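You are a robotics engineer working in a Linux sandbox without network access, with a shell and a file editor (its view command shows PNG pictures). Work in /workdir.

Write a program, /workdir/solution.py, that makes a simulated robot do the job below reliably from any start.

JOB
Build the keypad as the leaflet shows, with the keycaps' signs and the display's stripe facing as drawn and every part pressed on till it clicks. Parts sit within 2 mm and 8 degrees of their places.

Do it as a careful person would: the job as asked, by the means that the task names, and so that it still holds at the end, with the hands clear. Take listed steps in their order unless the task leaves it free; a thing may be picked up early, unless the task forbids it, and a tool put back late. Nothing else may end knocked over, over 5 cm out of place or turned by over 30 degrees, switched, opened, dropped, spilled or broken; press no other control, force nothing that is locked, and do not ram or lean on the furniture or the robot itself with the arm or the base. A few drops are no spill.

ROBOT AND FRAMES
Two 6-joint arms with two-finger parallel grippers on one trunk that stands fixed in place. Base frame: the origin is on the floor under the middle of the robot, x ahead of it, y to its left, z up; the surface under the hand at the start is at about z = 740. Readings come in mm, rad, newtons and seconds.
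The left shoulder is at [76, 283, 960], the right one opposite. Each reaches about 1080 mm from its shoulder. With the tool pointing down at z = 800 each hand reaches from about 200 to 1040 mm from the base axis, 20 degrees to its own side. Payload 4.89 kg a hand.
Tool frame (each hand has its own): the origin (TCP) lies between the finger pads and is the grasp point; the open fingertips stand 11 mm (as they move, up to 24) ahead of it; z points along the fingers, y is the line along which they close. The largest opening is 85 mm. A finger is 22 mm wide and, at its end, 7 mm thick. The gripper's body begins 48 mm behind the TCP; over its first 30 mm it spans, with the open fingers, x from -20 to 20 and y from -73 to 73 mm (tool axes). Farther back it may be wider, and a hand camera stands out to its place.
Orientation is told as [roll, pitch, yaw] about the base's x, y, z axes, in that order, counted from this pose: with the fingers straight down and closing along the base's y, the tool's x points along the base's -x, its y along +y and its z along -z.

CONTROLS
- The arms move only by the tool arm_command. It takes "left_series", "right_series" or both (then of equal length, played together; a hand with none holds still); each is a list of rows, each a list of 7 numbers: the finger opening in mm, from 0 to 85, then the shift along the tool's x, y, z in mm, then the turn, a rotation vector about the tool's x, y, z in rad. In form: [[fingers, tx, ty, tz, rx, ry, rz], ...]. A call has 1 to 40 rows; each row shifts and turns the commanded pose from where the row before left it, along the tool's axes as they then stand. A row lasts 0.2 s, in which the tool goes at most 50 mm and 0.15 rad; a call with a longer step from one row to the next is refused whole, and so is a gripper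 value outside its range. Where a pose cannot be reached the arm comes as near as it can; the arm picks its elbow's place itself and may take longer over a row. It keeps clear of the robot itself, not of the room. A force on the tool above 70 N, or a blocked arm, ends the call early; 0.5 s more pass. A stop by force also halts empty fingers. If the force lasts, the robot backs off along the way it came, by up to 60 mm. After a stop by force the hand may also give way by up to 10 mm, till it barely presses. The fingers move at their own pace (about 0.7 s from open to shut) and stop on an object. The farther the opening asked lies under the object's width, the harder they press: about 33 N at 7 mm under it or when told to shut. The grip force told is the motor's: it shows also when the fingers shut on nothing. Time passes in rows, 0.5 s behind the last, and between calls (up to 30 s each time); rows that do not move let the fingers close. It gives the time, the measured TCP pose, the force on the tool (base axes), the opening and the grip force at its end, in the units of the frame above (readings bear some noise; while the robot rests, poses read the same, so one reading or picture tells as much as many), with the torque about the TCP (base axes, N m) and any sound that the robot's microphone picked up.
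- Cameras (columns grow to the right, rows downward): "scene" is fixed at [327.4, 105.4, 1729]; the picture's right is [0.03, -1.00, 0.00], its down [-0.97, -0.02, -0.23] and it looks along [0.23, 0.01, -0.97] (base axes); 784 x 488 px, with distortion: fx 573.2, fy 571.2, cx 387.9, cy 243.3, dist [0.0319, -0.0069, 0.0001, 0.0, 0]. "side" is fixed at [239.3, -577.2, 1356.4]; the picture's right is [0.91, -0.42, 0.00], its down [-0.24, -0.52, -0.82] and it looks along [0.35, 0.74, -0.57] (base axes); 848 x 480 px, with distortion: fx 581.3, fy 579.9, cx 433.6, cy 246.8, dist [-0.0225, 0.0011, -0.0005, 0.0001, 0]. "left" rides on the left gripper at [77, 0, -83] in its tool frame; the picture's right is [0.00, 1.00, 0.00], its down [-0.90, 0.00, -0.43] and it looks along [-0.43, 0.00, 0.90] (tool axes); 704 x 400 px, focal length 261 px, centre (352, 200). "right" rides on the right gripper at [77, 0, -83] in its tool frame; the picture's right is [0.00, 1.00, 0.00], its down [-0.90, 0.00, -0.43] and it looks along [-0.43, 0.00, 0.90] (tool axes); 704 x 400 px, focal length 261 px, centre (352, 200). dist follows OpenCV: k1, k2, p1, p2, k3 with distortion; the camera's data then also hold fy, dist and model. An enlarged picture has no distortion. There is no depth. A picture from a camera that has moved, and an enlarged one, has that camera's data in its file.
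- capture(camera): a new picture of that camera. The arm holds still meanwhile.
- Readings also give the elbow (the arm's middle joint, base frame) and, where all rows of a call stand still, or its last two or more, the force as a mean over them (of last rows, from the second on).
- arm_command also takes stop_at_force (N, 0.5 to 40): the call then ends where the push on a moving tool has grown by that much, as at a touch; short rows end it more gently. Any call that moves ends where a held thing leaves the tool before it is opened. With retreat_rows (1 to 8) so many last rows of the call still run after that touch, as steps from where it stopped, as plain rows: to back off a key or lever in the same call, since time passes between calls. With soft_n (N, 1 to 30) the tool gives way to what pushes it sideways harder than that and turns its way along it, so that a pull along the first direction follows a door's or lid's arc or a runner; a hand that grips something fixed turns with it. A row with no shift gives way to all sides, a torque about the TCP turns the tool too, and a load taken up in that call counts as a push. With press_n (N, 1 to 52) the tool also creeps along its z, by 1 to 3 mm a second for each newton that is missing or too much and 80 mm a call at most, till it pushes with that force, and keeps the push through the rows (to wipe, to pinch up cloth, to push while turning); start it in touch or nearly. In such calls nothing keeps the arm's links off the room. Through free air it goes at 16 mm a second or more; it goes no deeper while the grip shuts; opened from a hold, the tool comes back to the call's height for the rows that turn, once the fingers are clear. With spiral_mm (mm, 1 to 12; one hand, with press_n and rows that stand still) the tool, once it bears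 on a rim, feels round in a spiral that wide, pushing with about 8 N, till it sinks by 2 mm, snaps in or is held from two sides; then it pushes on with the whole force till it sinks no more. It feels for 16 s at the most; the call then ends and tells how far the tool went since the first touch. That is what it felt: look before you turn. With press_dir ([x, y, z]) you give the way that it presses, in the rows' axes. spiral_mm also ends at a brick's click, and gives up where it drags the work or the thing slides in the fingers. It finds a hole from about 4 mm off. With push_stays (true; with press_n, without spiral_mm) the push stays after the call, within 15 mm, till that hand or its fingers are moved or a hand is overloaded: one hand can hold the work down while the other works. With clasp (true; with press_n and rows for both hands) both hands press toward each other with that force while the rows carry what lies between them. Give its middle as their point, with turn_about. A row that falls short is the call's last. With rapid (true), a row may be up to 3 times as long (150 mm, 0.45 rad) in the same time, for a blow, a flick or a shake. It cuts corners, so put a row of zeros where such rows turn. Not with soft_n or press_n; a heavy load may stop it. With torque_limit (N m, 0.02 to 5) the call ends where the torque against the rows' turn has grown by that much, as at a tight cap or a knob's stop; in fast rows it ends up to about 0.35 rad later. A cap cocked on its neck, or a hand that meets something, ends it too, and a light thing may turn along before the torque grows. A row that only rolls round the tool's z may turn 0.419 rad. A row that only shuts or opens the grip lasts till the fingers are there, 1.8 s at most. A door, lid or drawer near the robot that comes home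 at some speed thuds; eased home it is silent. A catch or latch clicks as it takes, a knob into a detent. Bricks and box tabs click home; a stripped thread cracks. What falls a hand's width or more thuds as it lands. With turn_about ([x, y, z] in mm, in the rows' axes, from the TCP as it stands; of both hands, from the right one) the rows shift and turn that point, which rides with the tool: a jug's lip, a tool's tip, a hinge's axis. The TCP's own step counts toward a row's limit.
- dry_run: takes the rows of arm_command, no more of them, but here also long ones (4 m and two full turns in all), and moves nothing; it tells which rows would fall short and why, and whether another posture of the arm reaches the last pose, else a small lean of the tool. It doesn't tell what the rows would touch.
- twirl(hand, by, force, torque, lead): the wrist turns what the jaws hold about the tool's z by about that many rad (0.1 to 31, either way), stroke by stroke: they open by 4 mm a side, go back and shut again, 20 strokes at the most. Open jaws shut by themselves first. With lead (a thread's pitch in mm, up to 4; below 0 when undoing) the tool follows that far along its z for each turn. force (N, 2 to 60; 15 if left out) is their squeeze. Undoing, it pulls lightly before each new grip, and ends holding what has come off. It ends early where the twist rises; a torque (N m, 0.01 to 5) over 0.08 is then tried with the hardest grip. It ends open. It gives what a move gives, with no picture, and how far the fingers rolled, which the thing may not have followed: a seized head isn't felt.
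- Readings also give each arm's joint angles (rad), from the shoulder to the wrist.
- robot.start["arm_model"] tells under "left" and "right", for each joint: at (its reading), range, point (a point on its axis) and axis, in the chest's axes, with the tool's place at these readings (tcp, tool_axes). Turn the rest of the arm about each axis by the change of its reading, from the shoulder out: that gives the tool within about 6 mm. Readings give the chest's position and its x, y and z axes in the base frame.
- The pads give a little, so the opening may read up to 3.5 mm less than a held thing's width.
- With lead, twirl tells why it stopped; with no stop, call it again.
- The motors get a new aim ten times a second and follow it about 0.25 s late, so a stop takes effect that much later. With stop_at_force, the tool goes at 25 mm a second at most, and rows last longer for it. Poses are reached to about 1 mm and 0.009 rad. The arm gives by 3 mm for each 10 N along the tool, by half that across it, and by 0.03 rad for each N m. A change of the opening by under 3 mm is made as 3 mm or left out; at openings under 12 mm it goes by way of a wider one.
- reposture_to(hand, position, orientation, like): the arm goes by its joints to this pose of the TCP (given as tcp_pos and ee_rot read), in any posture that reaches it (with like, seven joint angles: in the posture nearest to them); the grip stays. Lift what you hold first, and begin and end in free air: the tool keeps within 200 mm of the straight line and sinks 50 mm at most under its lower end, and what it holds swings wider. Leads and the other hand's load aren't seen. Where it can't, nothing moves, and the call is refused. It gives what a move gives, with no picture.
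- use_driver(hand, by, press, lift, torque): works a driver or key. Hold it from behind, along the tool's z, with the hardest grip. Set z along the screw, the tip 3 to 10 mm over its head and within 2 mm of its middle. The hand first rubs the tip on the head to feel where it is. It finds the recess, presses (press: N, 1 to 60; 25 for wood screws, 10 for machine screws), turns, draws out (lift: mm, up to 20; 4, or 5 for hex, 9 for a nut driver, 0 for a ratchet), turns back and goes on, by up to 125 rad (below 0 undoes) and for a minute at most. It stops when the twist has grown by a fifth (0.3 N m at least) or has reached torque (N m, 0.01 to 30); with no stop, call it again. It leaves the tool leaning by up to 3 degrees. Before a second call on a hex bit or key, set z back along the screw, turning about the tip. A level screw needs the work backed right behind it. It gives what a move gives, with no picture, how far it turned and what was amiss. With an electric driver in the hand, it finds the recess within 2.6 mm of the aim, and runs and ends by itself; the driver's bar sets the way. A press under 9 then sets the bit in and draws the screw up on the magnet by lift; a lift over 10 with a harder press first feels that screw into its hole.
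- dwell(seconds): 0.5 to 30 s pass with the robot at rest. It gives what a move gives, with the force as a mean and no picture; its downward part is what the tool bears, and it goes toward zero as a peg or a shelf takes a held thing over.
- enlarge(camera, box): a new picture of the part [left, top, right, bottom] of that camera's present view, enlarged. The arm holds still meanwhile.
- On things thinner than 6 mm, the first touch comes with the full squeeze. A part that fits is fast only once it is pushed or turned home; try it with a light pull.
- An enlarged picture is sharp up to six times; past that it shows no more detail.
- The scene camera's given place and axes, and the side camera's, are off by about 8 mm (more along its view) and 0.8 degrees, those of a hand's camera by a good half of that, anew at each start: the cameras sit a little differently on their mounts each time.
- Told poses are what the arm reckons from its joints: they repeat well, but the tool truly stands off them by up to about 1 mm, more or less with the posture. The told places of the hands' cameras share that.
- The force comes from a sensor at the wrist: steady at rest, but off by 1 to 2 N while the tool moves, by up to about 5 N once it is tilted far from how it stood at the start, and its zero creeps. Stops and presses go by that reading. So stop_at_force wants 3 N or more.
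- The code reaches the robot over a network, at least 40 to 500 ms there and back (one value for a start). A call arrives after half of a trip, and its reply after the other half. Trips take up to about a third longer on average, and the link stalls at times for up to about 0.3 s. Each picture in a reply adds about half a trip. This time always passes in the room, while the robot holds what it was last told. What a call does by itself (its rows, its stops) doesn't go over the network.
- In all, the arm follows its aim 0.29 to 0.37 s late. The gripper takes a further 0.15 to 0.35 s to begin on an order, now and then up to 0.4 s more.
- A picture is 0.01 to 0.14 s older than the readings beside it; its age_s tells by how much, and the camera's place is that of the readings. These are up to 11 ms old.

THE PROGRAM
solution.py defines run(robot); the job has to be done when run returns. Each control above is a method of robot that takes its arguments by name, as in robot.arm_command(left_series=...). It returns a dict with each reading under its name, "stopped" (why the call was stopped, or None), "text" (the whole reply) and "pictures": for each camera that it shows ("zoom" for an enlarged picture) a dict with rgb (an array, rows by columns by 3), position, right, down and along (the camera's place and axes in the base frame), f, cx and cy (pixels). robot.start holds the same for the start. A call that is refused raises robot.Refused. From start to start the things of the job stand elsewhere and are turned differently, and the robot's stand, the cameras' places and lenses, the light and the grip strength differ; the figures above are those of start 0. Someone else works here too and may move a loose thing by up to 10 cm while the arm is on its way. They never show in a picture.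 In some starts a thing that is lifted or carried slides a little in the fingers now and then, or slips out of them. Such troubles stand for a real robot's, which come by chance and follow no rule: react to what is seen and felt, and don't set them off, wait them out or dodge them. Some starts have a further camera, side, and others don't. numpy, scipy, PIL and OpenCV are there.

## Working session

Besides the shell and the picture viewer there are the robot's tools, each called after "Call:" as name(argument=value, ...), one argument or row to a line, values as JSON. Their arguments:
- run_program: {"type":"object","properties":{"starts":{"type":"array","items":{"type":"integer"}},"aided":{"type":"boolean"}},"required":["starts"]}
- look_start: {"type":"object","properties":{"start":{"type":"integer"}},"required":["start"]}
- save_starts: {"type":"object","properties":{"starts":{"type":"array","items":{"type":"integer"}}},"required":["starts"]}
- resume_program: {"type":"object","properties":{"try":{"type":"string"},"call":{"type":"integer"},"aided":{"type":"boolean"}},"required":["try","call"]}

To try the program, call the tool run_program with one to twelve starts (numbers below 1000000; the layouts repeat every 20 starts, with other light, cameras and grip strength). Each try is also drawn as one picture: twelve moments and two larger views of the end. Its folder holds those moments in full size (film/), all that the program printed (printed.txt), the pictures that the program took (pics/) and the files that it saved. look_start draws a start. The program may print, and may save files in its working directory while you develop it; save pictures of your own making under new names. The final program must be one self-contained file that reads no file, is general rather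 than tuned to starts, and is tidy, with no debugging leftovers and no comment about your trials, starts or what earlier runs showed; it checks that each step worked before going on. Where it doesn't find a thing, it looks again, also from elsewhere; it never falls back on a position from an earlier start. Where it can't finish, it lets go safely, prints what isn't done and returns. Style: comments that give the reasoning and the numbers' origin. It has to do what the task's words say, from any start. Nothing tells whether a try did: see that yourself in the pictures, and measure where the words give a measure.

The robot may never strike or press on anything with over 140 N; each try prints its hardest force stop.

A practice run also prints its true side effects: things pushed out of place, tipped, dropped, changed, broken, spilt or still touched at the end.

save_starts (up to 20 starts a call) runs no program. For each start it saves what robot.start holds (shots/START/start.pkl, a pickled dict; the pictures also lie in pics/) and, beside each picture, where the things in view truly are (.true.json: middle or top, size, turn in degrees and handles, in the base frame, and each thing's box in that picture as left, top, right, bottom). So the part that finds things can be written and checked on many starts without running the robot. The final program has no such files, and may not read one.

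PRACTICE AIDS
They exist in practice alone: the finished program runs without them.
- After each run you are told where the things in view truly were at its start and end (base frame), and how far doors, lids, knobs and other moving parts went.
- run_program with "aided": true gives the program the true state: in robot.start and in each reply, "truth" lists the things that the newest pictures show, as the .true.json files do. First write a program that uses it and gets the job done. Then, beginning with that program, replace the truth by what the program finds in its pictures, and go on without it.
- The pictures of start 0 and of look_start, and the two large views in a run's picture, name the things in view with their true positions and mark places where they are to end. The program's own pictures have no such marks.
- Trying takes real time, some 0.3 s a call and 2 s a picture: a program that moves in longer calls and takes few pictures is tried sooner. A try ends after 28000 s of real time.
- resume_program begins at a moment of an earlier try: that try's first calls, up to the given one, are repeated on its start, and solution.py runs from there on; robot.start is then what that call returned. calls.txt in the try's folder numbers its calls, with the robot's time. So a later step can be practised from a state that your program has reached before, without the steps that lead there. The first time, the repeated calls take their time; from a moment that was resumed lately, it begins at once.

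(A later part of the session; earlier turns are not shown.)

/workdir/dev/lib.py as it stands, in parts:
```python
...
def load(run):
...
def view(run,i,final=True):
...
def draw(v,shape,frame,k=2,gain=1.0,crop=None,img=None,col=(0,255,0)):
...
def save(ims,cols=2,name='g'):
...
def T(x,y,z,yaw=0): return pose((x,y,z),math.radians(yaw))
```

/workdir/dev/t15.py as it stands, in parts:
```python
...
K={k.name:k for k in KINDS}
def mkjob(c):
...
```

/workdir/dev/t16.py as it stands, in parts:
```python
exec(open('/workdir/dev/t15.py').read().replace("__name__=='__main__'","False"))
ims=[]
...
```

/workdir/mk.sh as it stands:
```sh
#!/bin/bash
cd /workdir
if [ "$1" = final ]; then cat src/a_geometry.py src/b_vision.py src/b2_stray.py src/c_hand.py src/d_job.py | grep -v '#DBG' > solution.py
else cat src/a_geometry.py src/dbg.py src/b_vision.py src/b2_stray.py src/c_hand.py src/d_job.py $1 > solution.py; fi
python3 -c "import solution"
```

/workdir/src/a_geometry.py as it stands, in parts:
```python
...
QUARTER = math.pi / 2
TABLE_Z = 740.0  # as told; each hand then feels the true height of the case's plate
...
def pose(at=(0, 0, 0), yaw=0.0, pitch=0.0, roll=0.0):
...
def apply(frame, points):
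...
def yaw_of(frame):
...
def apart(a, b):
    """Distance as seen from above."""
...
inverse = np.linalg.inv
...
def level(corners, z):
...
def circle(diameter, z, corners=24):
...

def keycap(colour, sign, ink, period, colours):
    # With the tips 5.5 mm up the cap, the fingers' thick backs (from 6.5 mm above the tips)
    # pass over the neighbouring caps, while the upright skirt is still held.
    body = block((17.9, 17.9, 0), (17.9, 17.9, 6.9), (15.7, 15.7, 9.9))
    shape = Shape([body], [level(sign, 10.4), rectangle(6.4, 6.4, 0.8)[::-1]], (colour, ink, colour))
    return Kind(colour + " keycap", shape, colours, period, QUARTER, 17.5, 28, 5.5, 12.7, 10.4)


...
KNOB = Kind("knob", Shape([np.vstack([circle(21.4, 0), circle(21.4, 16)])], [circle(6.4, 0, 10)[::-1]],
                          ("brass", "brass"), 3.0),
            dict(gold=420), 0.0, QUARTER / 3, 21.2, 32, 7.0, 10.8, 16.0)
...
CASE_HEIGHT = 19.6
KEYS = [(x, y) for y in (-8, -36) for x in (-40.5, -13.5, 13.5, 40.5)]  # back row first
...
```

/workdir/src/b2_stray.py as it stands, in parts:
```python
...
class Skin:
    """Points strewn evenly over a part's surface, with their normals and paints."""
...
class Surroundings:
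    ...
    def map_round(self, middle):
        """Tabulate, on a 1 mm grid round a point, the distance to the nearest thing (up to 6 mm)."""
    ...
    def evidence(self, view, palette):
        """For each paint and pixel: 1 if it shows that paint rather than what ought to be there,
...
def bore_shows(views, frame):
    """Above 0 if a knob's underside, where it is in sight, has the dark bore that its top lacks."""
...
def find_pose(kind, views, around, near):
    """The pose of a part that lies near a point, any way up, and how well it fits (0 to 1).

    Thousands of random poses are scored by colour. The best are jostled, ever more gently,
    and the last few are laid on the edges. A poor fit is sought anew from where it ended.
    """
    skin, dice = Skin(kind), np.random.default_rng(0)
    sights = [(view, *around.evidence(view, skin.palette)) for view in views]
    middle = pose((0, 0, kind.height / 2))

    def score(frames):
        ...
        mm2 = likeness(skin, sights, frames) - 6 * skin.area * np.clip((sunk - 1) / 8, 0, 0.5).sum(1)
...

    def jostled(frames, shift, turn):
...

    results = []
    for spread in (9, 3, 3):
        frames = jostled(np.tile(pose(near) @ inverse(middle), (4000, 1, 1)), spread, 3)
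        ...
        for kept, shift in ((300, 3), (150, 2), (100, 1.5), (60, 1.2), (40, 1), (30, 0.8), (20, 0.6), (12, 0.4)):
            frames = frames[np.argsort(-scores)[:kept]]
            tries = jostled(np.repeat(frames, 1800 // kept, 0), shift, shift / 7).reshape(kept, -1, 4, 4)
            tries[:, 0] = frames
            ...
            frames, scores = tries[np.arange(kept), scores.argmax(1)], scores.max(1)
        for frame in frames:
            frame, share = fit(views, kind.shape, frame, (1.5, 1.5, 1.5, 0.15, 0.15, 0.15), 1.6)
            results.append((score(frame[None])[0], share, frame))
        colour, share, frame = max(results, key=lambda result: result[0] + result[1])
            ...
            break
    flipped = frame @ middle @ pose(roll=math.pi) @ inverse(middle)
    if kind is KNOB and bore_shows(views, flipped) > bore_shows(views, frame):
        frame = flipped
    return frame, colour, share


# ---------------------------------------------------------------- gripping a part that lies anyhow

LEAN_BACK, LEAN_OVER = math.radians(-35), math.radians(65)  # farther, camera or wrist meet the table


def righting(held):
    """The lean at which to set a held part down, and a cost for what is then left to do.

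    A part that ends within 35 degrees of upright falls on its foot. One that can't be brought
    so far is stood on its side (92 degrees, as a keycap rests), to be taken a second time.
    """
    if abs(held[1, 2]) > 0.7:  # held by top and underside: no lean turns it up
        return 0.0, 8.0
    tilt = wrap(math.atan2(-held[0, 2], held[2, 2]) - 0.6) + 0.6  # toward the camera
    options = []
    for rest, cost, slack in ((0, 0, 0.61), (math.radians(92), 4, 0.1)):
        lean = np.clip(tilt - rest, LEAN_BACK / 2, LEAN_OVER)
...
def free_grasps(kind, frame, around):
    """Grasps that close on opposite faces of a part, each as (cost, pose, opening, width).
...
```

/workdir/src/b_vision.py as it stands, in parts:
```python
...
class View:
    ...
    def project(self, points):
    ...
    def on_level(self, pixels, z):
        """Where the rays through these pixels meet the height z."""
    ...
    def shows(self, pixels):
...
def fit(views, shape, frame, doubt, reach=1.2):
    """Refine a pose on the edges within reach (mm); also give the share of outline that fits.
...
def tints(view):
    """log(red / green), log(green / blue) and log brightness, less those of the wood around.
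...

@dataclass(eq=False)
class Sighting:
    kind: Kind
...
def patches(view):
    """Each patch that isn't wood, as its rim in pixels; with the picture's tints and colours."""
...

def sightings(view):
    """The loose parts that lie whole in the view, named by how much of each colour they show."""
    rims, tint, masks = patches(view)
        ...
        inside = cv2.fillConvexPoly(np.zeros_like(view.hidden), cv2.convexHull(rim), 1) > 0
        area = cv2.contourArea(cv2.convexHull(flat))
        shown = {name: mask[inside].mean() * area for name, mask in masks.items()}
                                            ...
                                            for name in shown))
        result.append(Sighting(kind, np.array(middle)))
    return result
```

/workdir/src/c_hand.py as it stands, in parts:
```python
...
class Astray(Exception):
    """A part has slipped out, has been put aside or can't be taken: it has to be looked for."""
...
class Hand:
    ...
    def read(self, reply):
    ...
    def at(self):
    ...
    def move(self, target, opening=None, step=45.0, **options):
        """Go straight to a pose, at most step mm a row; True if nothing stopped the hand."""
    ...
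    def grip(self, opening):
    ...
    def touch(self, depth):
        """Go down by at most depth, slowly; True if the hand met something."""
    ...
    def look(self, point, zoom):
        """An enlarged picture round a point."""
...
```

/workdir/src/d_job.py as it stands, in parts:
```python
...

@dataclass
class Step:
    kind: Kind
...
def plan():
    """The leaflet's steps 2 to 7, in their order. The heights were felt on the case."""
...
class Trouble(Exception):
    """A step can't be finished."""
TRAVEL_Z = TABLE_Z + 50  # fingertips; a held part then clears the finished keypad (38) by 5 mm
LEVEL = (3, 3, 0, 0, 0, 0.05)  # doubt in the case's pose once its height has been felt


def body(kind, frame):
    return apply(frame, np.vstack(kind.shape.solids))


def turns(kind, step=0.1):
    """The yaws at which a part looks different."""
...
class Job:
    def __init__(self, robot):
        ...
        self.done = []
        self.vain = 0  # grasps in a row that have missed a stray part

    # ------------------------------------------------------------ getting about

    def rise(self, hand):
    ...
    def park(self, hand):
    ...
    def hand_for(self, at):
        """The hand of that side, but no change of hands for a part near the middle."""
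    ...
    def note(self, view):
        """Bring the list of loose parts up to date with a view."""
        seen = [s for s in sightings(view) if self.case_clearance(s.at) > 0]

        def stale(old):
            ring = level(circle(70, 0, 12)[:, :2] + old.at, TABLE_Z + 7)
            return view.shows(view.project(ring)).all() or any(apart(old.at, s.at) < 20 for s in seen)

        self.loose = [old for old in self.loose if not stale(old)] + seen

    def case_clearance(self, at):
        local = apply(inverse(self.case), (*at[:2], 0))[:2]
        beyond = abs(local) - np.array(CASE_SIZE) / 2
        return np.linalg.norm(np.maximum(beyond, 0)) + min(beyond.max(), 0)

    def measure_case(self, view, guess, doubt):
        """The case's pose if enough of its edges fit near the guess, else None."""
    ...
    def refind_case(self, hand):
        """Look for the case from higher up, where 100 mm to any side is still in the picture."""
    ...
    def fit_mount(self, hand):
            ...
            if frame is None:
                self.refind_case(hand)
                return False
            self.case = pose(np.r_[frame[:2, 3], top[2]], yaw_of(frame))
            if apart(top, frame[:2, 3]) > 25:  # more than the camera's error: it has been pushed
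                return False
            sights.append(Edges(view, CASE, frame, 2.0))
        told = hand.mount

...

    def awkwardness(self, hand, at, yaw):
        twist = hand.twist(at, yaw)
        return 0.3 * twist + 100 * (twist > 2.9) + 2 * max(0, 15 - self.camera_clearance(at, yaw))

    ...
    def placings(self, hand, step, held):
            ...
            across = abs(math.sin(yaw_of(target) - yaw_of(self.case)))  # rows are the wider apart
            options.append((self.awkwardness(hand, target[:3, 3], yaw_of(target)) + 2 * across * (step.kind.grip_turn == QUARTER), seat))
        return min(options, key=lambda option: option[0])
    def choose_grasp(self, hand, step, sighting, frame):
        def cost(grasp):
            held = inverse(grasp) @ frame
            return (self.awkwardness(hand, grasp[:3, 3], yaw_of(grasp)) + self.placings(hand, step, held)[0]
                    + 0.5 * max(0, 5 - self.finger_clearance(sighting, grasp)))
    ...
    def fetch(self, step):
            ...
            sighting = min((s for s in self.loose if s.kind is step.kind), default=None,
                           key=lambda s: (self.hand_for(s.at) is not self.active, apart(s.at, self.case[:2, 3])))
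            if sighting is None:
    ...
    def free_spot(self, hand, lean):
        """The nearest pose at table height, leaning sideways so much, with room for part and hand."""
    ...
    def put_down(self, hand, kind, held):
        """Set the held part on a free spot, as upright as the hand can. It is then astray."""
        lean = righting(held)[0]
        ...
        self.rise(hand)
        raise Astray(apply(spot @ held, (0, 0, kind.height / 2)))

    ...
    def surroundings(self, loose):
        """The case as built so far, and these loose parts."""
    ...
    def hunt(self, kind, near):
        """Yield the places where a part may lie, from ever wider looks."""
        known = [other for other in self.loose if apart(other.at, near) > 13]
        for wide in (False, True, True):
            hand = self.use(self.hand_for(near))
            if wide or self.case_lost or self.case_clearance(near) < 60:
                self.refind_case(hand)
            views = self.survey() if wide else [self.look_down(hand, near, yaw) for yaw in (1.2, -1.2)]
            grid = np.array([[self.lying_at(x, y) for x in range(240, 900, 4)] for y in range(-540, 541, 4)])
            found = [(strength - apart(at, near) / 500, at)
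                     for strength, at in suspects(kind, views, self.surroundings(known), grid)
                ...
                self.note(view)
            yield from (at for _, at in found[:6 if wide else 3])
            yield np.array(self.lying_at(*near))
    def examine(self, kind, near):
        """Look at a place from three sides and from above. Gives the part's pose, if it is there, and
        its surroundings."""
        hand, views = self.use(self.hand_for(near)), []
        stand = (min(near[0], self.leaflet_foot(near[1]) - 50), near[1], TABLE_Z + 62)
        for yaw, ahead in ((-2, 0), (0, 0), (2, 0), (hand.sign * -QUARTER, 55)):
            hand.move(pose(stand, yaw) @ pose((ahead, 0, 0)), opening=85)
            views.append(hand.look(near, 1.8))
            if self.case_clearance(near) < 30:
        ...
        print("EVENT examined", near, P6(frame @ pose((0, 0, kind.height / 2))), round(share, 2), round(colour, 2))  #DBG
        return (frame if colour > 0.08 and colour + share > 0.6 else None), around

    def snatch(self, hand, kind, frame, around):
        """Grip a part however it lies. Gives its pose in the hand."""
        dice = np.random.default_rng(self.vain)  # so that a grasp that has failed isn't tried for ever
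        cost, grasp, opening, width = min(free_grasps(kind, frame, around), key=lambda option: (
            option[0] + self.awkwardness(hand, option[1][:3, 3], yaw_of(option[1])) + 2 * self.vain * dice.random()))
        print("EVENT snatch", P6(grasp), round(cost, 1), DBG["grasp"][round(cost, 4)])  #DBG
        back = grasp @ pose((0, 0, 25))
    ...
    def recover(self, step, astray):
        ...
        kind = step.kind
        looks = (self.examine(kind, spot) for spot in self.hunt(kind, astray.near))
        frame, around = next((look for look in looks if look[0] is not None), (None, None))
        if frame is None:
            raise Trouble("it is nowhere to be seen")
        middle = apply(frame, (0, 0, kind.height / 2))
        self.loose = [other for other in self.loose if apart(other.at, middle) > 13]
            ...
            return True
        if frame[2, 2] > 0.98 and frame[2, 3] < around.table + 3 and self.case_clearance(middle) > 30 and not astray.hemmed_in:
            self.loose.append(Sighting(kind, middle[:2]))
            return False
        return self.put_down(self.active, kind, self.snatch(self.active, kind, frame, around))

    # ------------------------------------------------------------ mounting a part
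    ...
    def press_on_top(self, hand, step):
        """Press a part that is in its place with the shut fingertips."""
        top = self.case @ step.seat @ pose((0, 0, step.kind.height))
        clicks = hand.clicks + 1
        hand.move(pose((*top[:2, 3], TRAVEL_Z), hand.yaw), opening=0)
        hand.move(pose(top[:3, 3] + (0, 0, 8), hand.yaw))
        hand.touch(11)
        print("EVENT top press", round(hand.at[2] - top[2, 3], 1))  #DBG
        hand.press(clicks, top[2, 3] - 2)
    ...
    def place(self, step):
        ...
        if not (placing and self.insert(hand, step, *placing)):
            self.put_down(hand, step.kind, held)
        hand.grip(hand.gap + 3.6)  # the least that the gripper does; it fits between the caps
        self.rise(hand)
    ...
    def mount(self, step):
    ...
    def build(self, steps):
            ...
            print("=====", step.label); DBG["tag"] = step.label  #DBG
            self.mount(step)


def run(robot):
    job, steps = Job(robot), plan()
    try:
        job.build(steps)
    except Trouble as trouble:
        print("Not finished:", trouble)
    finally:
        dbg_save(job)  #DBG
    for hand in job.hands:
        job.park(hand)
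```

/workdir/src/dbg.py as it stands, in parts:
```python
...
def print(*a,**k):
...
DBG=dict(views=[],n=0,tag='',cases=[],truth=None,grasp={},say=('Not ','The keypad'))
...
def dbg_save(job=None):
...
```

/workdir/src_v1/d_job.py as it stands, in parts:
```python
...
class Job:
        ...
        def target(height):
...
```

```bash
cd /workdir && cp -r src src_v3 && python3 - <<'E'
import re
def sub(f,a,b,n=1):
    s=open(f).read(); assert s.count(a)>=1,(f,a); assert n!=1 or s.count(a)==1,(f,a,s.count(a)); open(f,'w').write(s.replace(a,b))
A,B,S,H,J=['src/'+x for x in ('a_geometry.py','b_vision.py','b2_stray.py','c_hand.py','d_job.py')]
sub(J,'''def body(kind, frame):
    return apply(frame, np.vstack(kind.shape.solids))


''','')
sub(A,'''def keycap(''','''def body(kind, frame):
    return apply(frame, np.vstack(kind.shape.solids))


def keycap(''')
sub(B,'''def sightings(view):
''','''def hull_area(points):
    return cv2.contourArea(cv2.convexHull(points[:, :2].astype("f4")))


def sightings(view):
''')
sub(B,"area = cv2.contourArea(cv2.convexHull(flat))","area = hull_area(flat)")
sub(B,'''        result.append(Sighting(kind, np.array(middle)))
''','''        alone = view.on_level(view.project(body(kind, pose((*middle, TABLE_Z)))), TABLE_Z + 7)
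        if area < 1.4 * hull_area(alone):  # blur adds up to a fifth, a second part a half or more
            result.append(Sighting(kind, np.array(middle)))
''')
sub(J,'''        """Bring the list of loose parts up to date with a view."""
        seen = [s for s in sightings(view) if self.case_clearance(s.at) > 0]

        def stale(old):
            ring = level(circle(70, 0, 12)[:, :2] + old.at, TABLE_Z + 7)
            return view.shows(view.project(ring)).all() or any(apart(old.at, s.at) < 20 for s in seen)

        self.loose = [old for old in self.loose if not stale(old)] + seen
''','''        """Bring the list of loose parts up to date with a view.

        Parts that touch can't be named, so one stays listed until its place is seen to be bare.
        """
        seen, rims = sightings(view), patches(view)[0]

        def stale(old):
            ring = view.project(level(circle(70, 0, 12)[:, :2] + old.at, TABLE_Z + 7))
            spot = view.project(np.r_[old.at, TABLE_Z + 7]).tolist()
            bare = view.shows(ring).all() and all(cv2.pointPolygonTest(rim, spot, False) < 0 for rim in rims)
            return bare or any(apart(old.at, s.at) < 20 for s in seen)

        listed = [old for old in self.loose if not stale(old)] + seen
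        self.loose = [s for s in listed if self.case_clearance(s.at) > 0]
''')
sub(J,'''LEVEL = (''','''TABLE_EDGE = 310  # nearer to the robot than this, what shows may be the floor or the robot's foot
LEVEL = (''')
sub(J,'''key=lambda s: (self.hand_for(s.at) is not self.active, apart(s.at, self.case[:2, 3])))''',
'''key=lambda s: (s.at[0] < TABLE_EDGE, self.hand_for(s.at) is not self.active,
                                          apart(s.at, self.case[:2, 3])))''')
sub(J,'''        """Yield the places where a part may lie, from ever wider looks."""
        known = [other for other in self.loose if apart(other.at, near) > 13]
        for wide in (False, True, True):
''','''        """Yield the places where a part may lie, from ever wider looks.

        The last look doesn't trust the list of loose parts, where it may have a wrong name.
        """
        listed = [other for other in self.loose if other.kind is not kind or apart(other.at, near) > 13]
        self.loose = listed
        for wide, known in ((False, listed), (True, listed), (True, [])):
''')
sub(J,"found = [(strength - apart(at, near) / 500, at)","found = [(strength - apart(at, near) / 500 - (at[0] < TABLE_EDGE), at)")
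sub(J,"found[:6 if wide else 3]","found[:8 if wide else 3]")
sub(J,'''        """Look at a place from three sides and from above. Gives the part's pose, if it is there, and
        its surroundings."""''','''        """Look at a place from three sides and from above. Gives the part's pose if it is there."""''')
sub(J,'''        return (frame if colour > 0.08 and colour + share > 0.6 else None), around

    def snatch(self, hand, kind, frame, around):
        """Grip a part however it lies. Gives its pose in the hand."""
''','''        # The part itself scores over 0.35 and 0.6; other things stay under 0.05 or under 0.3.
        return frame if colour > 0.15 and share > 0.4 else None

    def snatch(self, hand, kind, frame):
        """Grip a part however it lies. Gives its pose in the hand."""
        around = self.surroundings(self.loose)
        around.map_round(frame[:3, 3])
''')
sub(J,'''        frame, around = next((look for look in looks if look[0] is not None), (None, None))
''','''        frame = next((look for look in looks if look is not None), None)
''')
sub(J,'''        if frame[2, 2] > 0.98 and frame[2, 3] < around.table + 3 and self.case_clearance(middle) > 30 and not astray.hemmed_in:
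            self.loose.append(Sighting(kind, middle[:2]))
            return False
        return self.put_down(self.active, kind, self.snatch(self.active, kind, frame, around))
''','''        stands = frame[2, 2] > 0.98 and frame[2, 3] < self.case[2, 3] - CASE_HEIGHT + 3
        if stands and self.case_clearance(middle) > 30 and not astray.hemmed_in:
            self.loose.append(Sighting(kind, middle[:2]))
            return False
        raise Astray(self.put_down(self.active, kind, self.snatch(self.active, kind, frame)))
''')
sub(J,'''        """Set the held part on a free spot, as upright as the hand can. It is then astray."""''','''        """Set the held part on a free spot, as upright as the hand can. Gives that spot."""''')
sub(J,'''        raise Astray(apply(spot @ held, (0, 0, kind.height / 2)))''','''        return apply(spot @ held, (0, 0, kind.height / 2))''')
sub(J,'''            self.put_down(hand, step.kind, held)
        hand.grip''','''            raise Astray(self.put_down(hand, step.kind, held))
        hand.grip''')
sub(J,'''        top = self.case @ step.seat @ pose((0, 0, step.kind.height))
        clicks = hand.clicks + 1
        hand.move(pose((*top[:2, 3], TRAVEL_Z), hand.yaw), opening=0)
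        hand.move(pose(top[:3, 3] + (0, 0, 8), hand.yaw))
        hand.touch(11)
''','''        self.refind_case(hand)
        top = self.case @ step.seat @ pose((0, 0, step.kind.height))
        clicks = hand.clicks + 1
        hand.move(pose((*top[:2, 3], TRAVEL_Z)), opening=0)
        hand.move(pose(top[:3, 3] + (0, 0, 8)), step=5, stop_at_force=6)
        hand.touch(11)
''')
sub(S,"for spread in (9, 3, 3):","for spread in (9, 3, 3, 5, 3):")
sub(J,'''            self.mount(step)


def run''','''            self.mount(step)
        if sum(hand.clicks for hand in self.hands) < len(steps):  # one went unheard, or has popped out again
            for step in steps[len(KEYS):]:  # a keycap takes its switch with it
                if not self.press_on_top(self.active, step):
                    self.done.remove(step)
                    raise Trouble("it doesn't sit at its height")

    def withdraw(self, hand):
        """Leave on the table whatever the hand still holds, and take the hand out of the way."""
        if hand.holding:
            hand.holding = False  # losing it now is no reason to stop
            self.rise(hand)
            hand.move(pose((*self.free_spot(hand, 0)[:2, 3], TRAVEL_Z), hand.yaw), step=25)
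            hand.touch(TRAVEL_Z - TABLE_Z)
            hand.grip(hand.gap + 12)
        self.park(hand)


def run''')
sub(J,"@dataclass\nclass Step","@dataclass(eq=False)\nclass Step")
s=open(J).read()
s=s[:s.index("def run(robot):")]+'''def run(robot):
    job, steps = Job(robot), plan()
    try:
        job.build(steps)
        print("The keypad is built.")
    except (Trouble, robot.Refused) as trouble:
        left = [step.label for step in steps if step not in job.done]
        print(f"Not done: {', '.join(left)}. Stopped at the first of these because {trouble}.")
    dbg_save(job)  #DBG
    for hand in job.hands:
        job.withdraw(hand)
'''
open(J,'w').write(s)
E
./mk.sh && python3 dev/t16.py 022_start1:920 2>&1 | tail; cat dev/t15.py | head -30
```

```text
   pose (546.8 106.5 764.3 | 178.3 -6.5 61.8) 0.67 0.14
   pose (546.9 105.9 763.7 | -179.4 -1.7 63.2) 0.68 0.14
   pose (546.9 105.9 763.7 | -179.4 -1.7 63.2) 0.68 0.14
   pose (546.2 107.2 763.5 | 177.3 1.6 93.6) 0.66 0.17
   pose (546.2 107.2 763.5 | 177.3 1.6 93.6) 0.66 0.17
022_start1:920 case (536.2 110.9 759.6 | 0.0 0.0 -89.7) in case (3.8 10.0 3.9 | 177.3 1.6 -176.7) [np.float64(0.6629329091488333), np.float64(0.16666666666666666)]
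exec(open('/workdir/dev/lib.py').read())
import time, solution
K={k.name:k for k in KINDS}
def mkjob(c):
    j=Job.__new__(Job); j.case=c['case']; j.done=plan()[:c['done']]; j.leaflet=c['leaflet']
    j.loose=[Sighting(K[n],a) for n,a in c['loose']]; return j
def tilt(f): return math.degrees(math.acos(np.clip(f[2,2],-1,1)))
if __name__=='__main__':
  solution.print=print if '-v' in sys.argv else lambda *a:0
  ims=[]
  for a in sys.argv[1:]:
    if a=='-v': continue
    run,k=(a.split(':')+['0'])[:2]; c=load(run)[0]['cases'][int(k)]; j=mkjob(c); kind=K[c['kind']]
    V=[view(run,i) for i in c['views']]
    t0=time.time(); S=j.surroundings([l for l in j.loose if apart(l.at,c['near'])>25])
    # coarse place from evidence
    sk=Skin(kind); g=np.mgrid[-70:71:2,-70:71:2,6:50:3].reshape(3,-1).T+np.r_[c['near'][:2],S.table]
    acc=0; ev=[]
    for v in V:
        gain=S.evidence(v,sk.palette)[0].max(0); ev.append(gain); b=cv2.GaussianBlur(gain,(0,0),4*v.scale(g.mean(0)))
        px=v.project(g); x,y=np.clip(px,0,v.size-1).astype(int).T; acc=acc+b[y,x]*v.contains(px)
    near=g[acc.argmax()]+np.random.normal(0,4,3)
    S.map_round(near); t1=time.time()
    f,col=find_pose(kind,V,S,near); share=0; t2=time.time(); G=min(free_grasps(kind,f,S),key=lambda g:g[0]) if col>.25 else None
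    if G: print('    grasp',P6(G[1]),round(G[0],1),DBG['grasp'][round(G[0],4)],round(time.time()-t2,1))
    mid=apply(f,(0,0,kind.height/2))
    tr=min(c['truth'] or [dict(centre=[0,0,0],name='',tilt=0,yaw=0)],key=lambda t:np.linalg.norm(mid-t['centre']))
    print(a,kind.name,mid.round(1),'tilt %.0f yaw %.0f'%(tilt(f),math.degrees(yaw_of(f))),'col %.2f share %.2f'%(col,share),'| truth',tr['name'],tr['centre'],tr['tilt'],tr['yaw'],'t %.1f %.1f'%(t1-t0,time.time()-t1))
    for v in V: ims.append(draw(v,kind.shape,f,k=3.5*2/v.scale(mid)*0.7,gain=1.3,crop=(240,240)))
    if '-v' in sys.argv:
```

```bash
cd /workdir && python3 - <<'E'
def sub(f,a,b,n=1):
    s=open(f).read(); assert s.count(a)==1,(f,a,s.count(a)); open(f,'w').write(s.replace(a,b))
S='src/b2_stray.py'
sub(S,'''            frames = frames[np.argsort(-scores)[:kept]]
''','''            frames = frames[np.argsort(-scores)[:1000]]
            # Shade can flatter a wrong pose, so those that point one way get only a third of the places.
            rivals = np.triu(frames[:, :3, 2] @ frames[:, :3, 2].T > 0.8, 1).sum(0)
            frames = frames[np.argsort(rivals >= kept / 3, kind="stable")[:kept]]
''')
E
./mk.sh && python3 dev/t16.py 022_start1:920 2>&1 | tail
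```

```text
   pose (546.9 106.2 768.7 | 133.0 -16.0 -96.9) 0.66 0.17
   pose (546.9 106.2 768.7 | 133.0 -16.0 -96.9) 0.66 0.17
   pose (547.8 106.1 768.8 | 7.5 79.5 30.4) 0.61 0.24
   pose (547.8 106.1 768.8 | 7.5 79.5 30.4) 0.61 0.24
   pose (547.8 106.1 768.8 | 7.5 79.5 30.4) 0.61 0.24
022_start1:920 case (536.2 110.9 759.6 | 0.0 0.0 -89.7) in case (4.9 11.6 9.2 | 7.5 79.5 120.1) [np.float64(0.6131843246416235), np.float64(0.2358490566037736)]
```

```bash
cd /workdir && grep "EVENT examined" runs/022_start1/log.txt | tail -8; cat > dev/t21.py <<'E'
exec(open('/workdir/dev/t15.py').read().replace("__name__=='__main__'","False"))
run='022_start1'; L=load(run)[0]
c=[c for c in L['cases'] if L['views'][c['views'][-1]]['n']==920][0]
j=mkjob(c); kind=K[c['kind']]; V=[view(run,i) for i in c['views']]
S=j.surroundings([]); sk=Skin(kind); print(sk.palette)
ims=[]
fr=pose(c['near'])
for v in V: ims.append(draw(v,None,fr,k=2,gain=2.5,crop=(360,300)))
for v in V:
    g=S.evidence(v,sk.palette)[0][0]; im=cv2.resize(cv2.cvtColor(((g+1)*127).astype('u1'),cv2.COLOR_GRAY2BGR),None,fx=2,fy=2)
    ims.append(draw(v,None,fr,k=2,img=im,crop=(360,300)))
    t=tints(v); p=v.project(np.array([547,106,769.])).astype(int); print(t[p[1],p[0]-40:p[0]+41:8].T.round(2))
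save(ims,4)
E
python3 dev/t21.py
```

```text
EVENT examined [544.75 107.85 766.6 ] (546.2 107.2 763.5 | 177.7 1.7 93.7) 0.17
EVENT examined [529.83  84.5  766.6 ] (546.9 105.3 768.7 | 179.2 -87.5 -149.8) 0.35
EVENT examined [420.78 102.57 747.  ] (420.0 102.8 748.7 | -91.5 1.1 0.5) 0.55
EVENT examined [420.04  93.62 747.  ] (420.2 93.8 745.3 | 0.3 0.7 -1.4) 0.76
EVENT examined [531.87  51.29 766.6 ] (532.2 52.8 770.8 | -95.6 -9.5 -0.5) 0.58
EVENT examined [425.83  45.14 747.  ] (426.2 45.6 750.3 | -91.7 -24.4 -178.7) 0.7
EVENT examined [419.04  33.02 747.  ] (419.3 33.3 748.1 | -0.9 0.4 54.5) 0.76
EVENT examined [614.19  37.9  746.8 ] (613.0 37.8 747.7 | -1.4 0.6 -100.3) 0.74
['black' 'white']
[[-0.14 -0.16 -0.1  -0.15 -0.13 -0.14 -0.06 -0.08 -0.16 -0.13 -0.14]
 [-0.27 -0.31 -0.15 -0.27 -0.26 -0.25 -0.22 -0.25 -0.16 -0.29 -0.27]
 [-1.46 -1.45 -1.54 -1.17 -1.15 -1.3  -1.88 -2.41 -2.56 -1.52 -0.8 ]]
[[-0.2  -0.17 -0.16 -0.1  -0.13 -0.15 -0.14 -0.12 -0.07 -0.14 -0.18]
 [-0.28 -0.31 -0.26 -0.25 -0.27 -0.25 -0.24 -0.26 -0.18 -0.27 -0.29]
 [-0.94 -1.11 -1.97 -1.91 -1.37 -1.36 -1.4  -1.45 -1.71 -1.64 -1.45]]
[[-0.3  -0.17 -0.18 -0.16 -0.14 -0.18 -0.16 -0.16 -0.14 -0.12 -0.11]
 [-0.41 -0.25 -0.31 -0.27 -0.28 -0.24 -0.27 -0.24 -0.32 -0.26 -0.19]
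 [-1.54 -1.24 -1.1  -1.24 -1.23 -1.27 -1.21 -1.24 -1.17 -1.16 -0.72]]
[[-0.08 -0.14 -0.11 -0.13 -0.11 -0.14 -0.14 -0.1  -0.15 -0.11 -0.15]
 [-0.14 -0.29 -0.27 -0.26 -0.27 -0.25 -0.24 -0.25 -0.24 -0.28 -0.28]
 [-0.41 -0.89 -1.05 -1.1  -1.12 -1.19 -1.31 -1.4  -2.02 -1.62 -1.19]]
```

View /workdir/view/g.png

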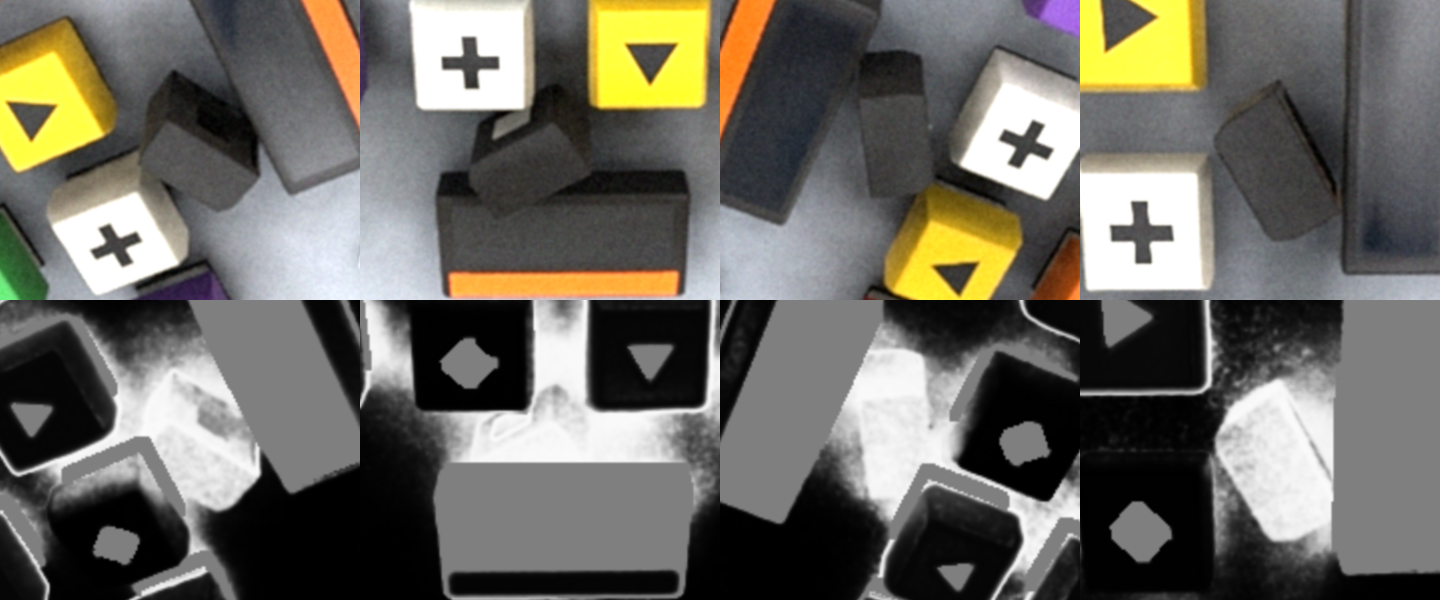

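```bash
cd /workdir && python3 - <<'E'
def sub(f,a,b,n=1):
    s=open(f).read(); assert s.count(a)==1,(f,a,s.count(a)); open(f,'w').write(s.replace(a,b))
S='src/b2_stray.py'
sub(S,'''        for frame in frames:
            frame, share = fit(views, kind.shape, frame, (1.5, 1.5, 1.5, 0.15, 0.15, 0.15), 1.6)
''','''        if results:  # colour may have misled: give the edges their say round the best so far
            frames = np.vstack([frames, jostled(np.array([frame, frame @ flip] * 6), 1, 0.15)])
        for frame in frames:
            frame, share = fit(views, kind.shape, frame, (1.5, 1.5, 1.5, 0.15, 0.15, 0.15), 1.6)
''')
sub(S,'''    middle = pose((0, 0, kind.height / 2))
''','''    middle, flip = pose((0, 0, kind.height / 2)), pose((0, 0, kind.height), roll=math.pi)
''')
sub(S,'''    flipped = frame @ middle @ pose(roll=math.pi) @ inverse(middle)
    if kind is KNOB and bore_shows(views, flipped) > bore_shows(views, frame):
        frame = flipped
''','''    if kind is KNOB and bore_shows(views, frame @ flip) > bore_shows(views, frame):
        frame = frame @ flip
''')
E
./mk.sh && time python3 dev/t16.py 022_start1:920 2>&1 | tail
```

```text
   pose (546.9 106.2 768.7 | 133.0 -16.0 -96.9) 0.66 0.17
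   pose (546.9 105.6 768.9 | 131.4 -8.5 -95.0) 0.63 0.21
   pose (546.9 105.6 768.9 | 131.4 -8.5 -95.0) 0.63 0.21
   pose (546.3 105.8 770.0 | 133.4 -12.0 -90.5) 0.63 0.22
   pose (546.4 106.8 767.5 | -171.0 58.8 6.8) 0.64 0.22
022_start1:920 case (536.2 110.9 759.6 | 0.0 0.0 -89.7) in case (4.2 10.2 7.9 | -171.0 58.8 96.5) [np.float64(0.6354809542758608), np.float64(0.215962441314554)]
real	0m16.615s
user	0m24.976s
sys	0m1.087s
```

```bash
cd /workdir && grep -H "EVENT examined" runs/02[0-4]_*/log.txt | grep -E " 0\.(07|1|12) 0\.(5|48|49)$"; cp src_v3/b2_stray.py src/b2_stray.py && python3 - <<'E'
def sub(f,a,b,n=1):
    s=open(f).read(); assert s.count(a)==1,(f,a,s.count(a)); open(f,'w').write(s.replace(a,b))
J='src/d_job.py'
sub(J,'''        """Look at a place from three sides and from above. Gives the part's pose if it is there."""''',
'''        """Look at a place from three sides and from above, and fit the part to what lies there."""''')
sub(J,'''        for yaw, ahead in ((-2, 0), (0, 0), (2, 0), (hand.sign * -QUARTER, 55)):
            hand.move(pose(stand, yaw) @ pose((ahead, 0, 0)), opening=85)
''','''        turn = self.dice.uniform(-0.3, 0.3)  # so that a second look isn't the first over again
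        for yaw, ahead in ((turn - 2, 0), (turn, 0), (turn + 2, 0), (hand.sign * -QUARTER, 55)):
            hand.move(pose(stand, yaw) @ pose((ahead, 0, 0)), opening=85)
''')
sub(J,'''        # The part itself scores over 0.35 and 0.6; other things stay under 0.05 or under 0.3.
        return frame if colour > 0.15 and share > 0.4 else None
''','''        return frame, colour, share

    def locate(self, kind, near):
        """The pose of a part that is astray.

        The part itself scores over 0.35 by colour and over 0.6 by outline, other things under
        0.05 by the one or under 0.3 by the other. In deep shade only its colour may tell.
        """
        fallback, least = None, 0.6
        for spot in self.hunt(kind, near):
            frame, colour, share = self.examine(kind, spot)
            if colour > 0.15 and share > 0.4:
                return frame
            if colour > least:
                fallback, least = frame, colour
        if fallback is None:
            raise Trouble("it is nowhere to be seen")
        return fallback
''')
sub(J,'''        looks = (self.examine(kind, spot) for spot in self.hunt(kind, astray.near))
        frame = next((look for look in looks if look is not None), None)
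        if frame is None:
            raise Trouble("it is nowhere to be seen")
''','''        frame = self.locate(kind, astray.near)
''')
sub(J,'''        dice = np.random.default_rng(self.vain)  # so that a grasp that has failed isn't tried for ever
        cost, grasp, opening, width = min(free_grasps(kind, frame, around), key=lambda option: (
            option[0] + self.awkwardness(hand, option[1][:3, 3], yaw_of(option[1])) + 2 * self.vain * dice.random()))
''','''
        def total(option):
            chance = 2 * self.vain * self.dice.random()  # a grasp that fails isn't tried for ever
            return option[0] + self.awkwardness(hand, option[1]) + chance

        cost, grasp, opening, width = min(free_grasps(kind, frame, around), key=total)
''')
sub(J,'''        self.vain = 0  # grasps in a row that have missed a stray part
''','''        self.vain = 0  # grasps in a row that have missed a stray part
        self.dice = np.random.default_rng(0)
''')
sub(J,'''    def awkwardness(self, hand, at, yaw):
        twist = hand.twist(at, yaw)
''','''    def awkwardness(self, hand, frame):
        """A cost for a pose of the hand: its wrist near the stop, its camera near the leaflet."""
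        at, yaw = frame[:3, 3], yaw_of(frame)
        twist = hand.twist(at, yaw)
''')
sub(J,"self.awkwardness(hand, target[:3, 3], yaw_of(target))","self.awkwardness(hand, target)")
sub(J,"self.awkwardness(hand, grasp[:3, 3], yaw_of(grasp))","self.awkwardness(hand, grasp)")
E
./mk.sh; awk 'length>110 && !/#DBG/ {print FILENAME": "FNR": "length}' src/{a_geometry,b_vision,b2_stray,c_hand,d_job}.py | wc -l;  awk 'length>100 && !/#DBG/ {print FILENAME": "FNR": "length}' src/{a_geometry,b_vision,b2_stray,c_hand,d_job}.py | wc -l; awk 'length>120 && !/#DBG/ {print FILENAME": "FNR": "length}' src/{a_geometry,b_vision,b2_stray,c_hand,d_job}.py
```

```text
runs/024_start9/log.txt:EVENT examined [240.  -16.  748.2] (219.8 17.1 762.4 | 155.4 -60.6 -162.9) 0.12 0.49
runs/024_start9/log.txt:EVENT examined [240.  196.  748.2] (217.2 198.9 750.5 | 173.4 -63.0 -175.5) 0.07 0.5
runs/024_start9/log.txt:EVENT examined [240.  248.  748.2] (218.8 239.3 748.0 | 172.5 -53.2 176.5) 0.1 0.48
24
85
src/b2_stray.py: 236: 126
src/c_hand.py: 87: 121
src/d_job.py: 145: 124
src/d_job.py: 272: 121
```

```bash
cd /workdir && ls shots | tr '\n' ' '; ls shots/3/pics; python3 - <<'E'
import cv2,glob,numpy as np
ims=[]
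for st in range(20):
    f=glob.glob(f'shots/{st}/pics/*scene.png')[0]
    im=cv2.imread(f); ims.append(im)
print(ims[0].shape)
cv2.imwrite('view/g.png',np.vstack([np.hstack([cv2.resize(i,(784,488)) for i in ims[k:k+2]]) for k in (0,2)]))
E
grep -h "^case" runs/02[2-4]_*/log.txt | awk '{print $(NF-1)}' | sort -n | uniq -c | awk '{printf "%s:%s ", $2,$1}'
```

```text
0 1 10 11 12 13 14 15 16 17 18 19 2 3 4 5 6 7 8 9 000_left.json
000_left.png
000_left.true.json
000_right.json
000_right.png
000_right.true.json
000_scene.json
000_scene.png
000_scene.true.json
000_side.json
000_side.png
000_side.true.json
(488, 784, 3)
0.05:1 0.12:1 0.17:1 0.21:1 0.51:1 0.52:1 0.54:1 0.6:1 0.61:1 0.65:1 0.67:2 0.68:3 0.69:1 0.71:1 0.72:2 0.73:1 0.74:1 0.75:1 0.76:1 0.78:4 0.79:1 0.8:4 0.81:2 0.82:3 0.83:1 0.84:1 0.85:2 0.86:5 0.87:5 0.88:9 0.89:2 0.9:5 0.91:10 0.92:9 0.93:14 0.94:28 0.95:25 0.96:34 0.97:53 0.98:77 0.99:82 1.0:467 
```

View /workdir/view/g.png

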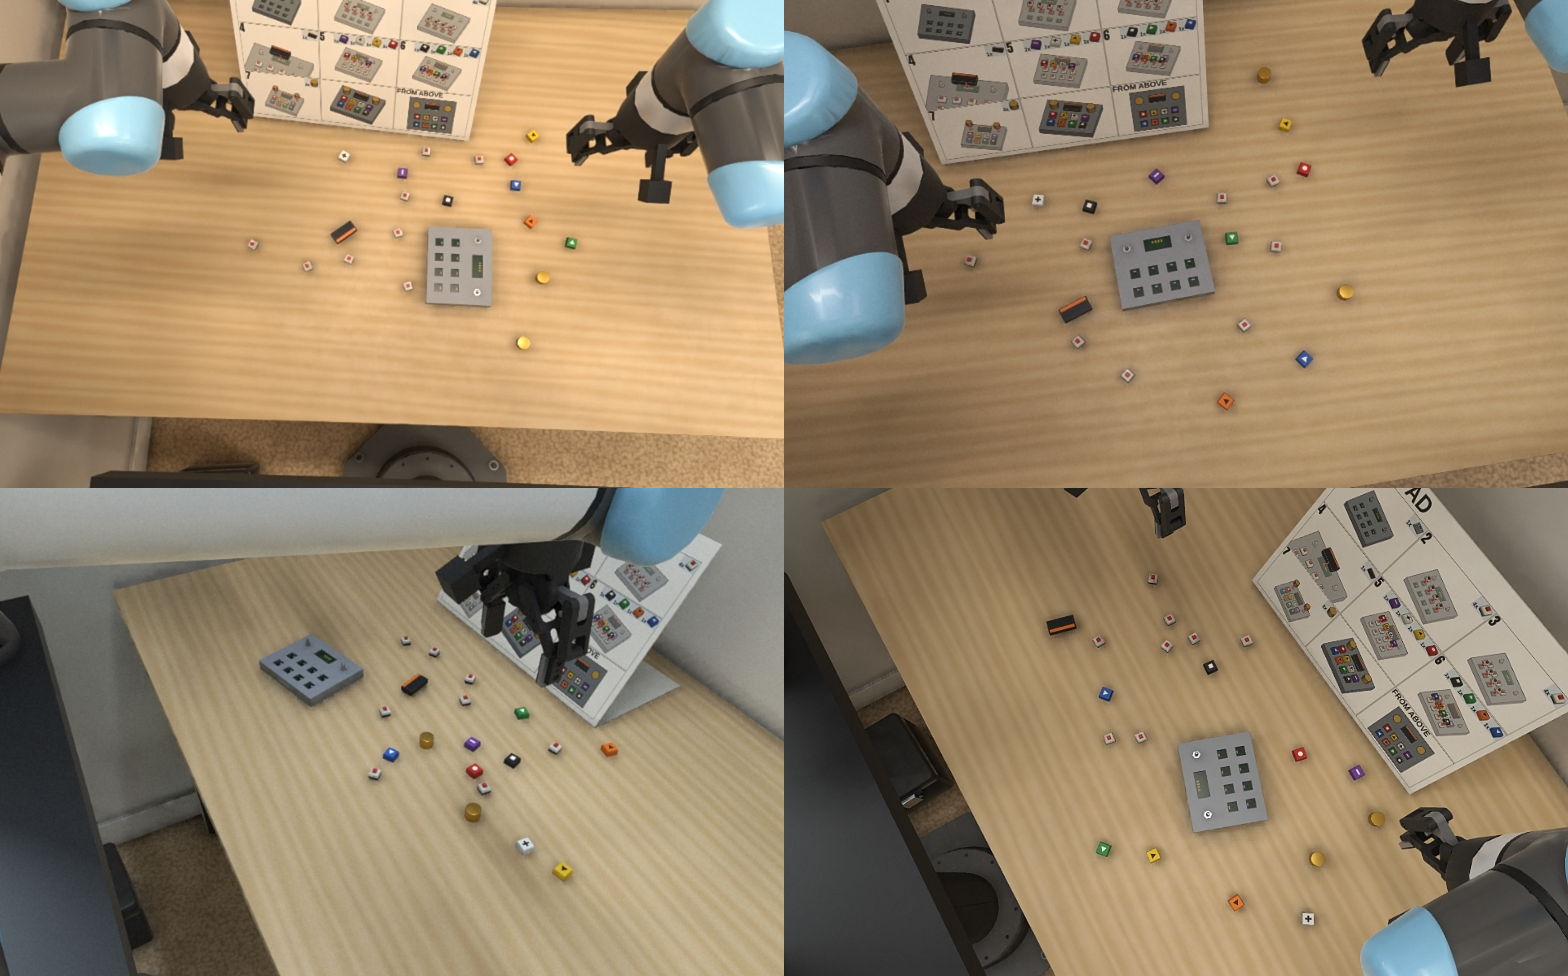

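```bash
cd /workdir && python3 - <<'E'
import cv2,glob,numpy as np
sift=cv2.SIFT_create(6000)
def feat(f):
    im=cv2.resize(cv2.imread(f),None,fx=2,fy=2,interpolation=cv2.INTER_CUBIC); return (im,*sift.detectAndCompute(cv2.cvtColor(im,cv2.COLOR_BGR2GRAY),None))
r,kr,dr=feat('shots/0/pics/000_scene.png')
keep=[i for i,k in enumerate(kr) if 480<k.pt[0]<960 and k.pt[1]<270]; kr=[kr[i] for i in keep]; dr=dr[keep]
out=[]
for st in range(20):
    best=None
    for f in glob.glob(f'shots/{st}/pics/*.png'):
        im,k,d=feat(f)
        m=[a for a,b in cv2.BFMatcher().knnMatch(dr,d,2) if a.distance<.85*b.distance]
        if len(m)<8: continue
        H,inl=cv2.findHomography(np.float32([k[a.trainIdx].pt for a in m]),np.float32([kr[a.queryIdx].pt for a in m]),cv2.RANSAC,4)
        if H is not None and (best is None or inl.sum()>best[0]): best=inl.sum(),H,im
    A=np.array([[2.4,0,-2.4*800],[0,2.4,-2.4*175],[0,0,1]])
    w=cv2.warpPerspective(best[2],A@best[1],(320,240),flags=cv2.INTER_CUBIC); cv2.putText(w,str(st),(2,20),0,.7,(0,0,255),2); out.append(w)
cv2.imwrite('view/g.png',np.vstack([np.hstack(out[i:i+5]) for i in range(0,20,5)]))
E
grep -H -A1 "^case" runs/02[2-4]_*/log.txt | grep ":case" | awk '$(NF-1)>0.45 && $(NF-1)<0.8' | sed 's/runs.//; s/.log.txt//' | cut -c1-150
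```

```text
022_start2:case (593.4 252.4 759.4 | 0.0 0.0 -73.1) (593.6 252.4 759.4 | 0.0 0.0 -73.4) 0.76 59
023_start3:case (596.3 -102.5 759.8 | 0.0 0.0 69.7) (596.0 -102.7 759.8 | 0.0 0.0 69.8) 0.68 114
023_start3:case (596.1 -101.8 759.4 | 0.0 0.0 69.6) (596.5 -102.1 759.4 | 0.0 0.0 69.7) 0.74 78
023_start3:case (596.5 -102.1 759.4 | 0.0 0.0 69.7) (596.8 -102.4 759.4 | 0.0 0.0 69.5) 0.78 59
023_start3:case (595.6 -101.6 759.4 | 0.0 0.0 70.1) (595.3 -100.8 759.4 | 0.0 0.0 71.0) 0.52 27
023_start3:case (599.5 -101.5 759.4 | 0.0 0.0 70.1) (601.7 -103.5 759.5 | 0.0 0.0 70.0) 0.54 98
023_start3:case (599.6 -101.8 759.4 | 0.0 0.0 69.8) (601.5 -103.8 759.4 | 0.0 0.0 70.0) 0.51 98
023_start4:case (531.4 -0.3 759.4 | 0.0 0.0 -83.5) (531.9 -0.3 759.4 | 0.0 0.0 -83.3) 0.78 107
023_start5:case (506.0 66.8 759.6 | 0.0 0.0 -170.8) (505.6 68.2 759.6 | 0.0 0.0 -171.0) 0.73 67
024_start10:case (566.8 -107.2 759.2 | 0.0 0.0 -95.2) (568.3 -108.5 759.2 | 0.0 0.0 -95.6) 0.6 86
024_start10:case (563.8 -104.4 759.2 | 0.0 0.0 -95.5) (565.2 -106.1 759.2 | 0.0 0.0 -95.9) 0.61 79
024_start10:case (562.9 -105.9 759.2 | 0.0 0.0 -96.0) (563.4 -105.5 759.2 | 0.0 0.0 -96.0) 0.78 27
024_start9:case (414.1 5.7 759.7 | 0.0 0.0 -47.4) (414.5 5.1 759.7 | 0.0 0.0 -47.7) 0.69 72
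024_start9:case (414.5 4.1 759.7 | 0.0 0.0 -47.3) (415.5 4.6 759.7 | 0.0 0.0 -47.2) 0.71 37
024_start9:case (414.7 5.2 759.8 | 0.0 0.0 -47.8) (415.8 5.5 759.8 | 0.0 0.0 -47.7) 0.75 53
024_start9:case (415.8 5.5 759.8 | 0.0 0.0 -47.7) (416.3 5.4 759.8 | 0.0 0.0 -47.9) 0.67 36
024_start9:case (415.8 5.5 759.8 | 0.0 0.0 -47.7) (414.7 4.8 759.8 | 0.0 0.0 -47.7) 0.68 50
024_start9:case (414.8 4.8 759.8 | 0.0 0.0 -47.9) (414.7 4.7 759.8 | 0.0 0.0 -47.7) 0.68 50
024_start9:case (414.9 4.9 759.8 | 0.0 0.0 -47.9) (414.7 4.9 759.8 | 0.0 0.0 -47.8) 0.78 49
024_start9:case (414.6 4.5 759.7 | 0.0 0.0 -47.3) (414.2 5.3 759.7 | 0.0 0.0 -47.3) 0.65 81
024_start9:case (414.2 5.2 759.7 | 0.0 0.0 -47.3) (414.1 5.5 759.7 | 0.0 0.0 -47.3) 0.67 81
024_start9:case (414.2 5.2 759.7 | 0.0 0.0 -47.3) (414.1 4.8 759.7 | 0.0 0.0 -47.3) 0.79 81
024_start9:case (414.1 4.8 759.7 | 0.0 0.0 -47.3) (414.3 5.4 759.7 | 0.0 0.0 -47.3) 0.72 81
024_start9:case (414.6 5.2 759.7 | 0.0 0.0 -47.3) (414.2 4.6 759.7 | 0.0 0.0 -47.3) 0.72 74
```

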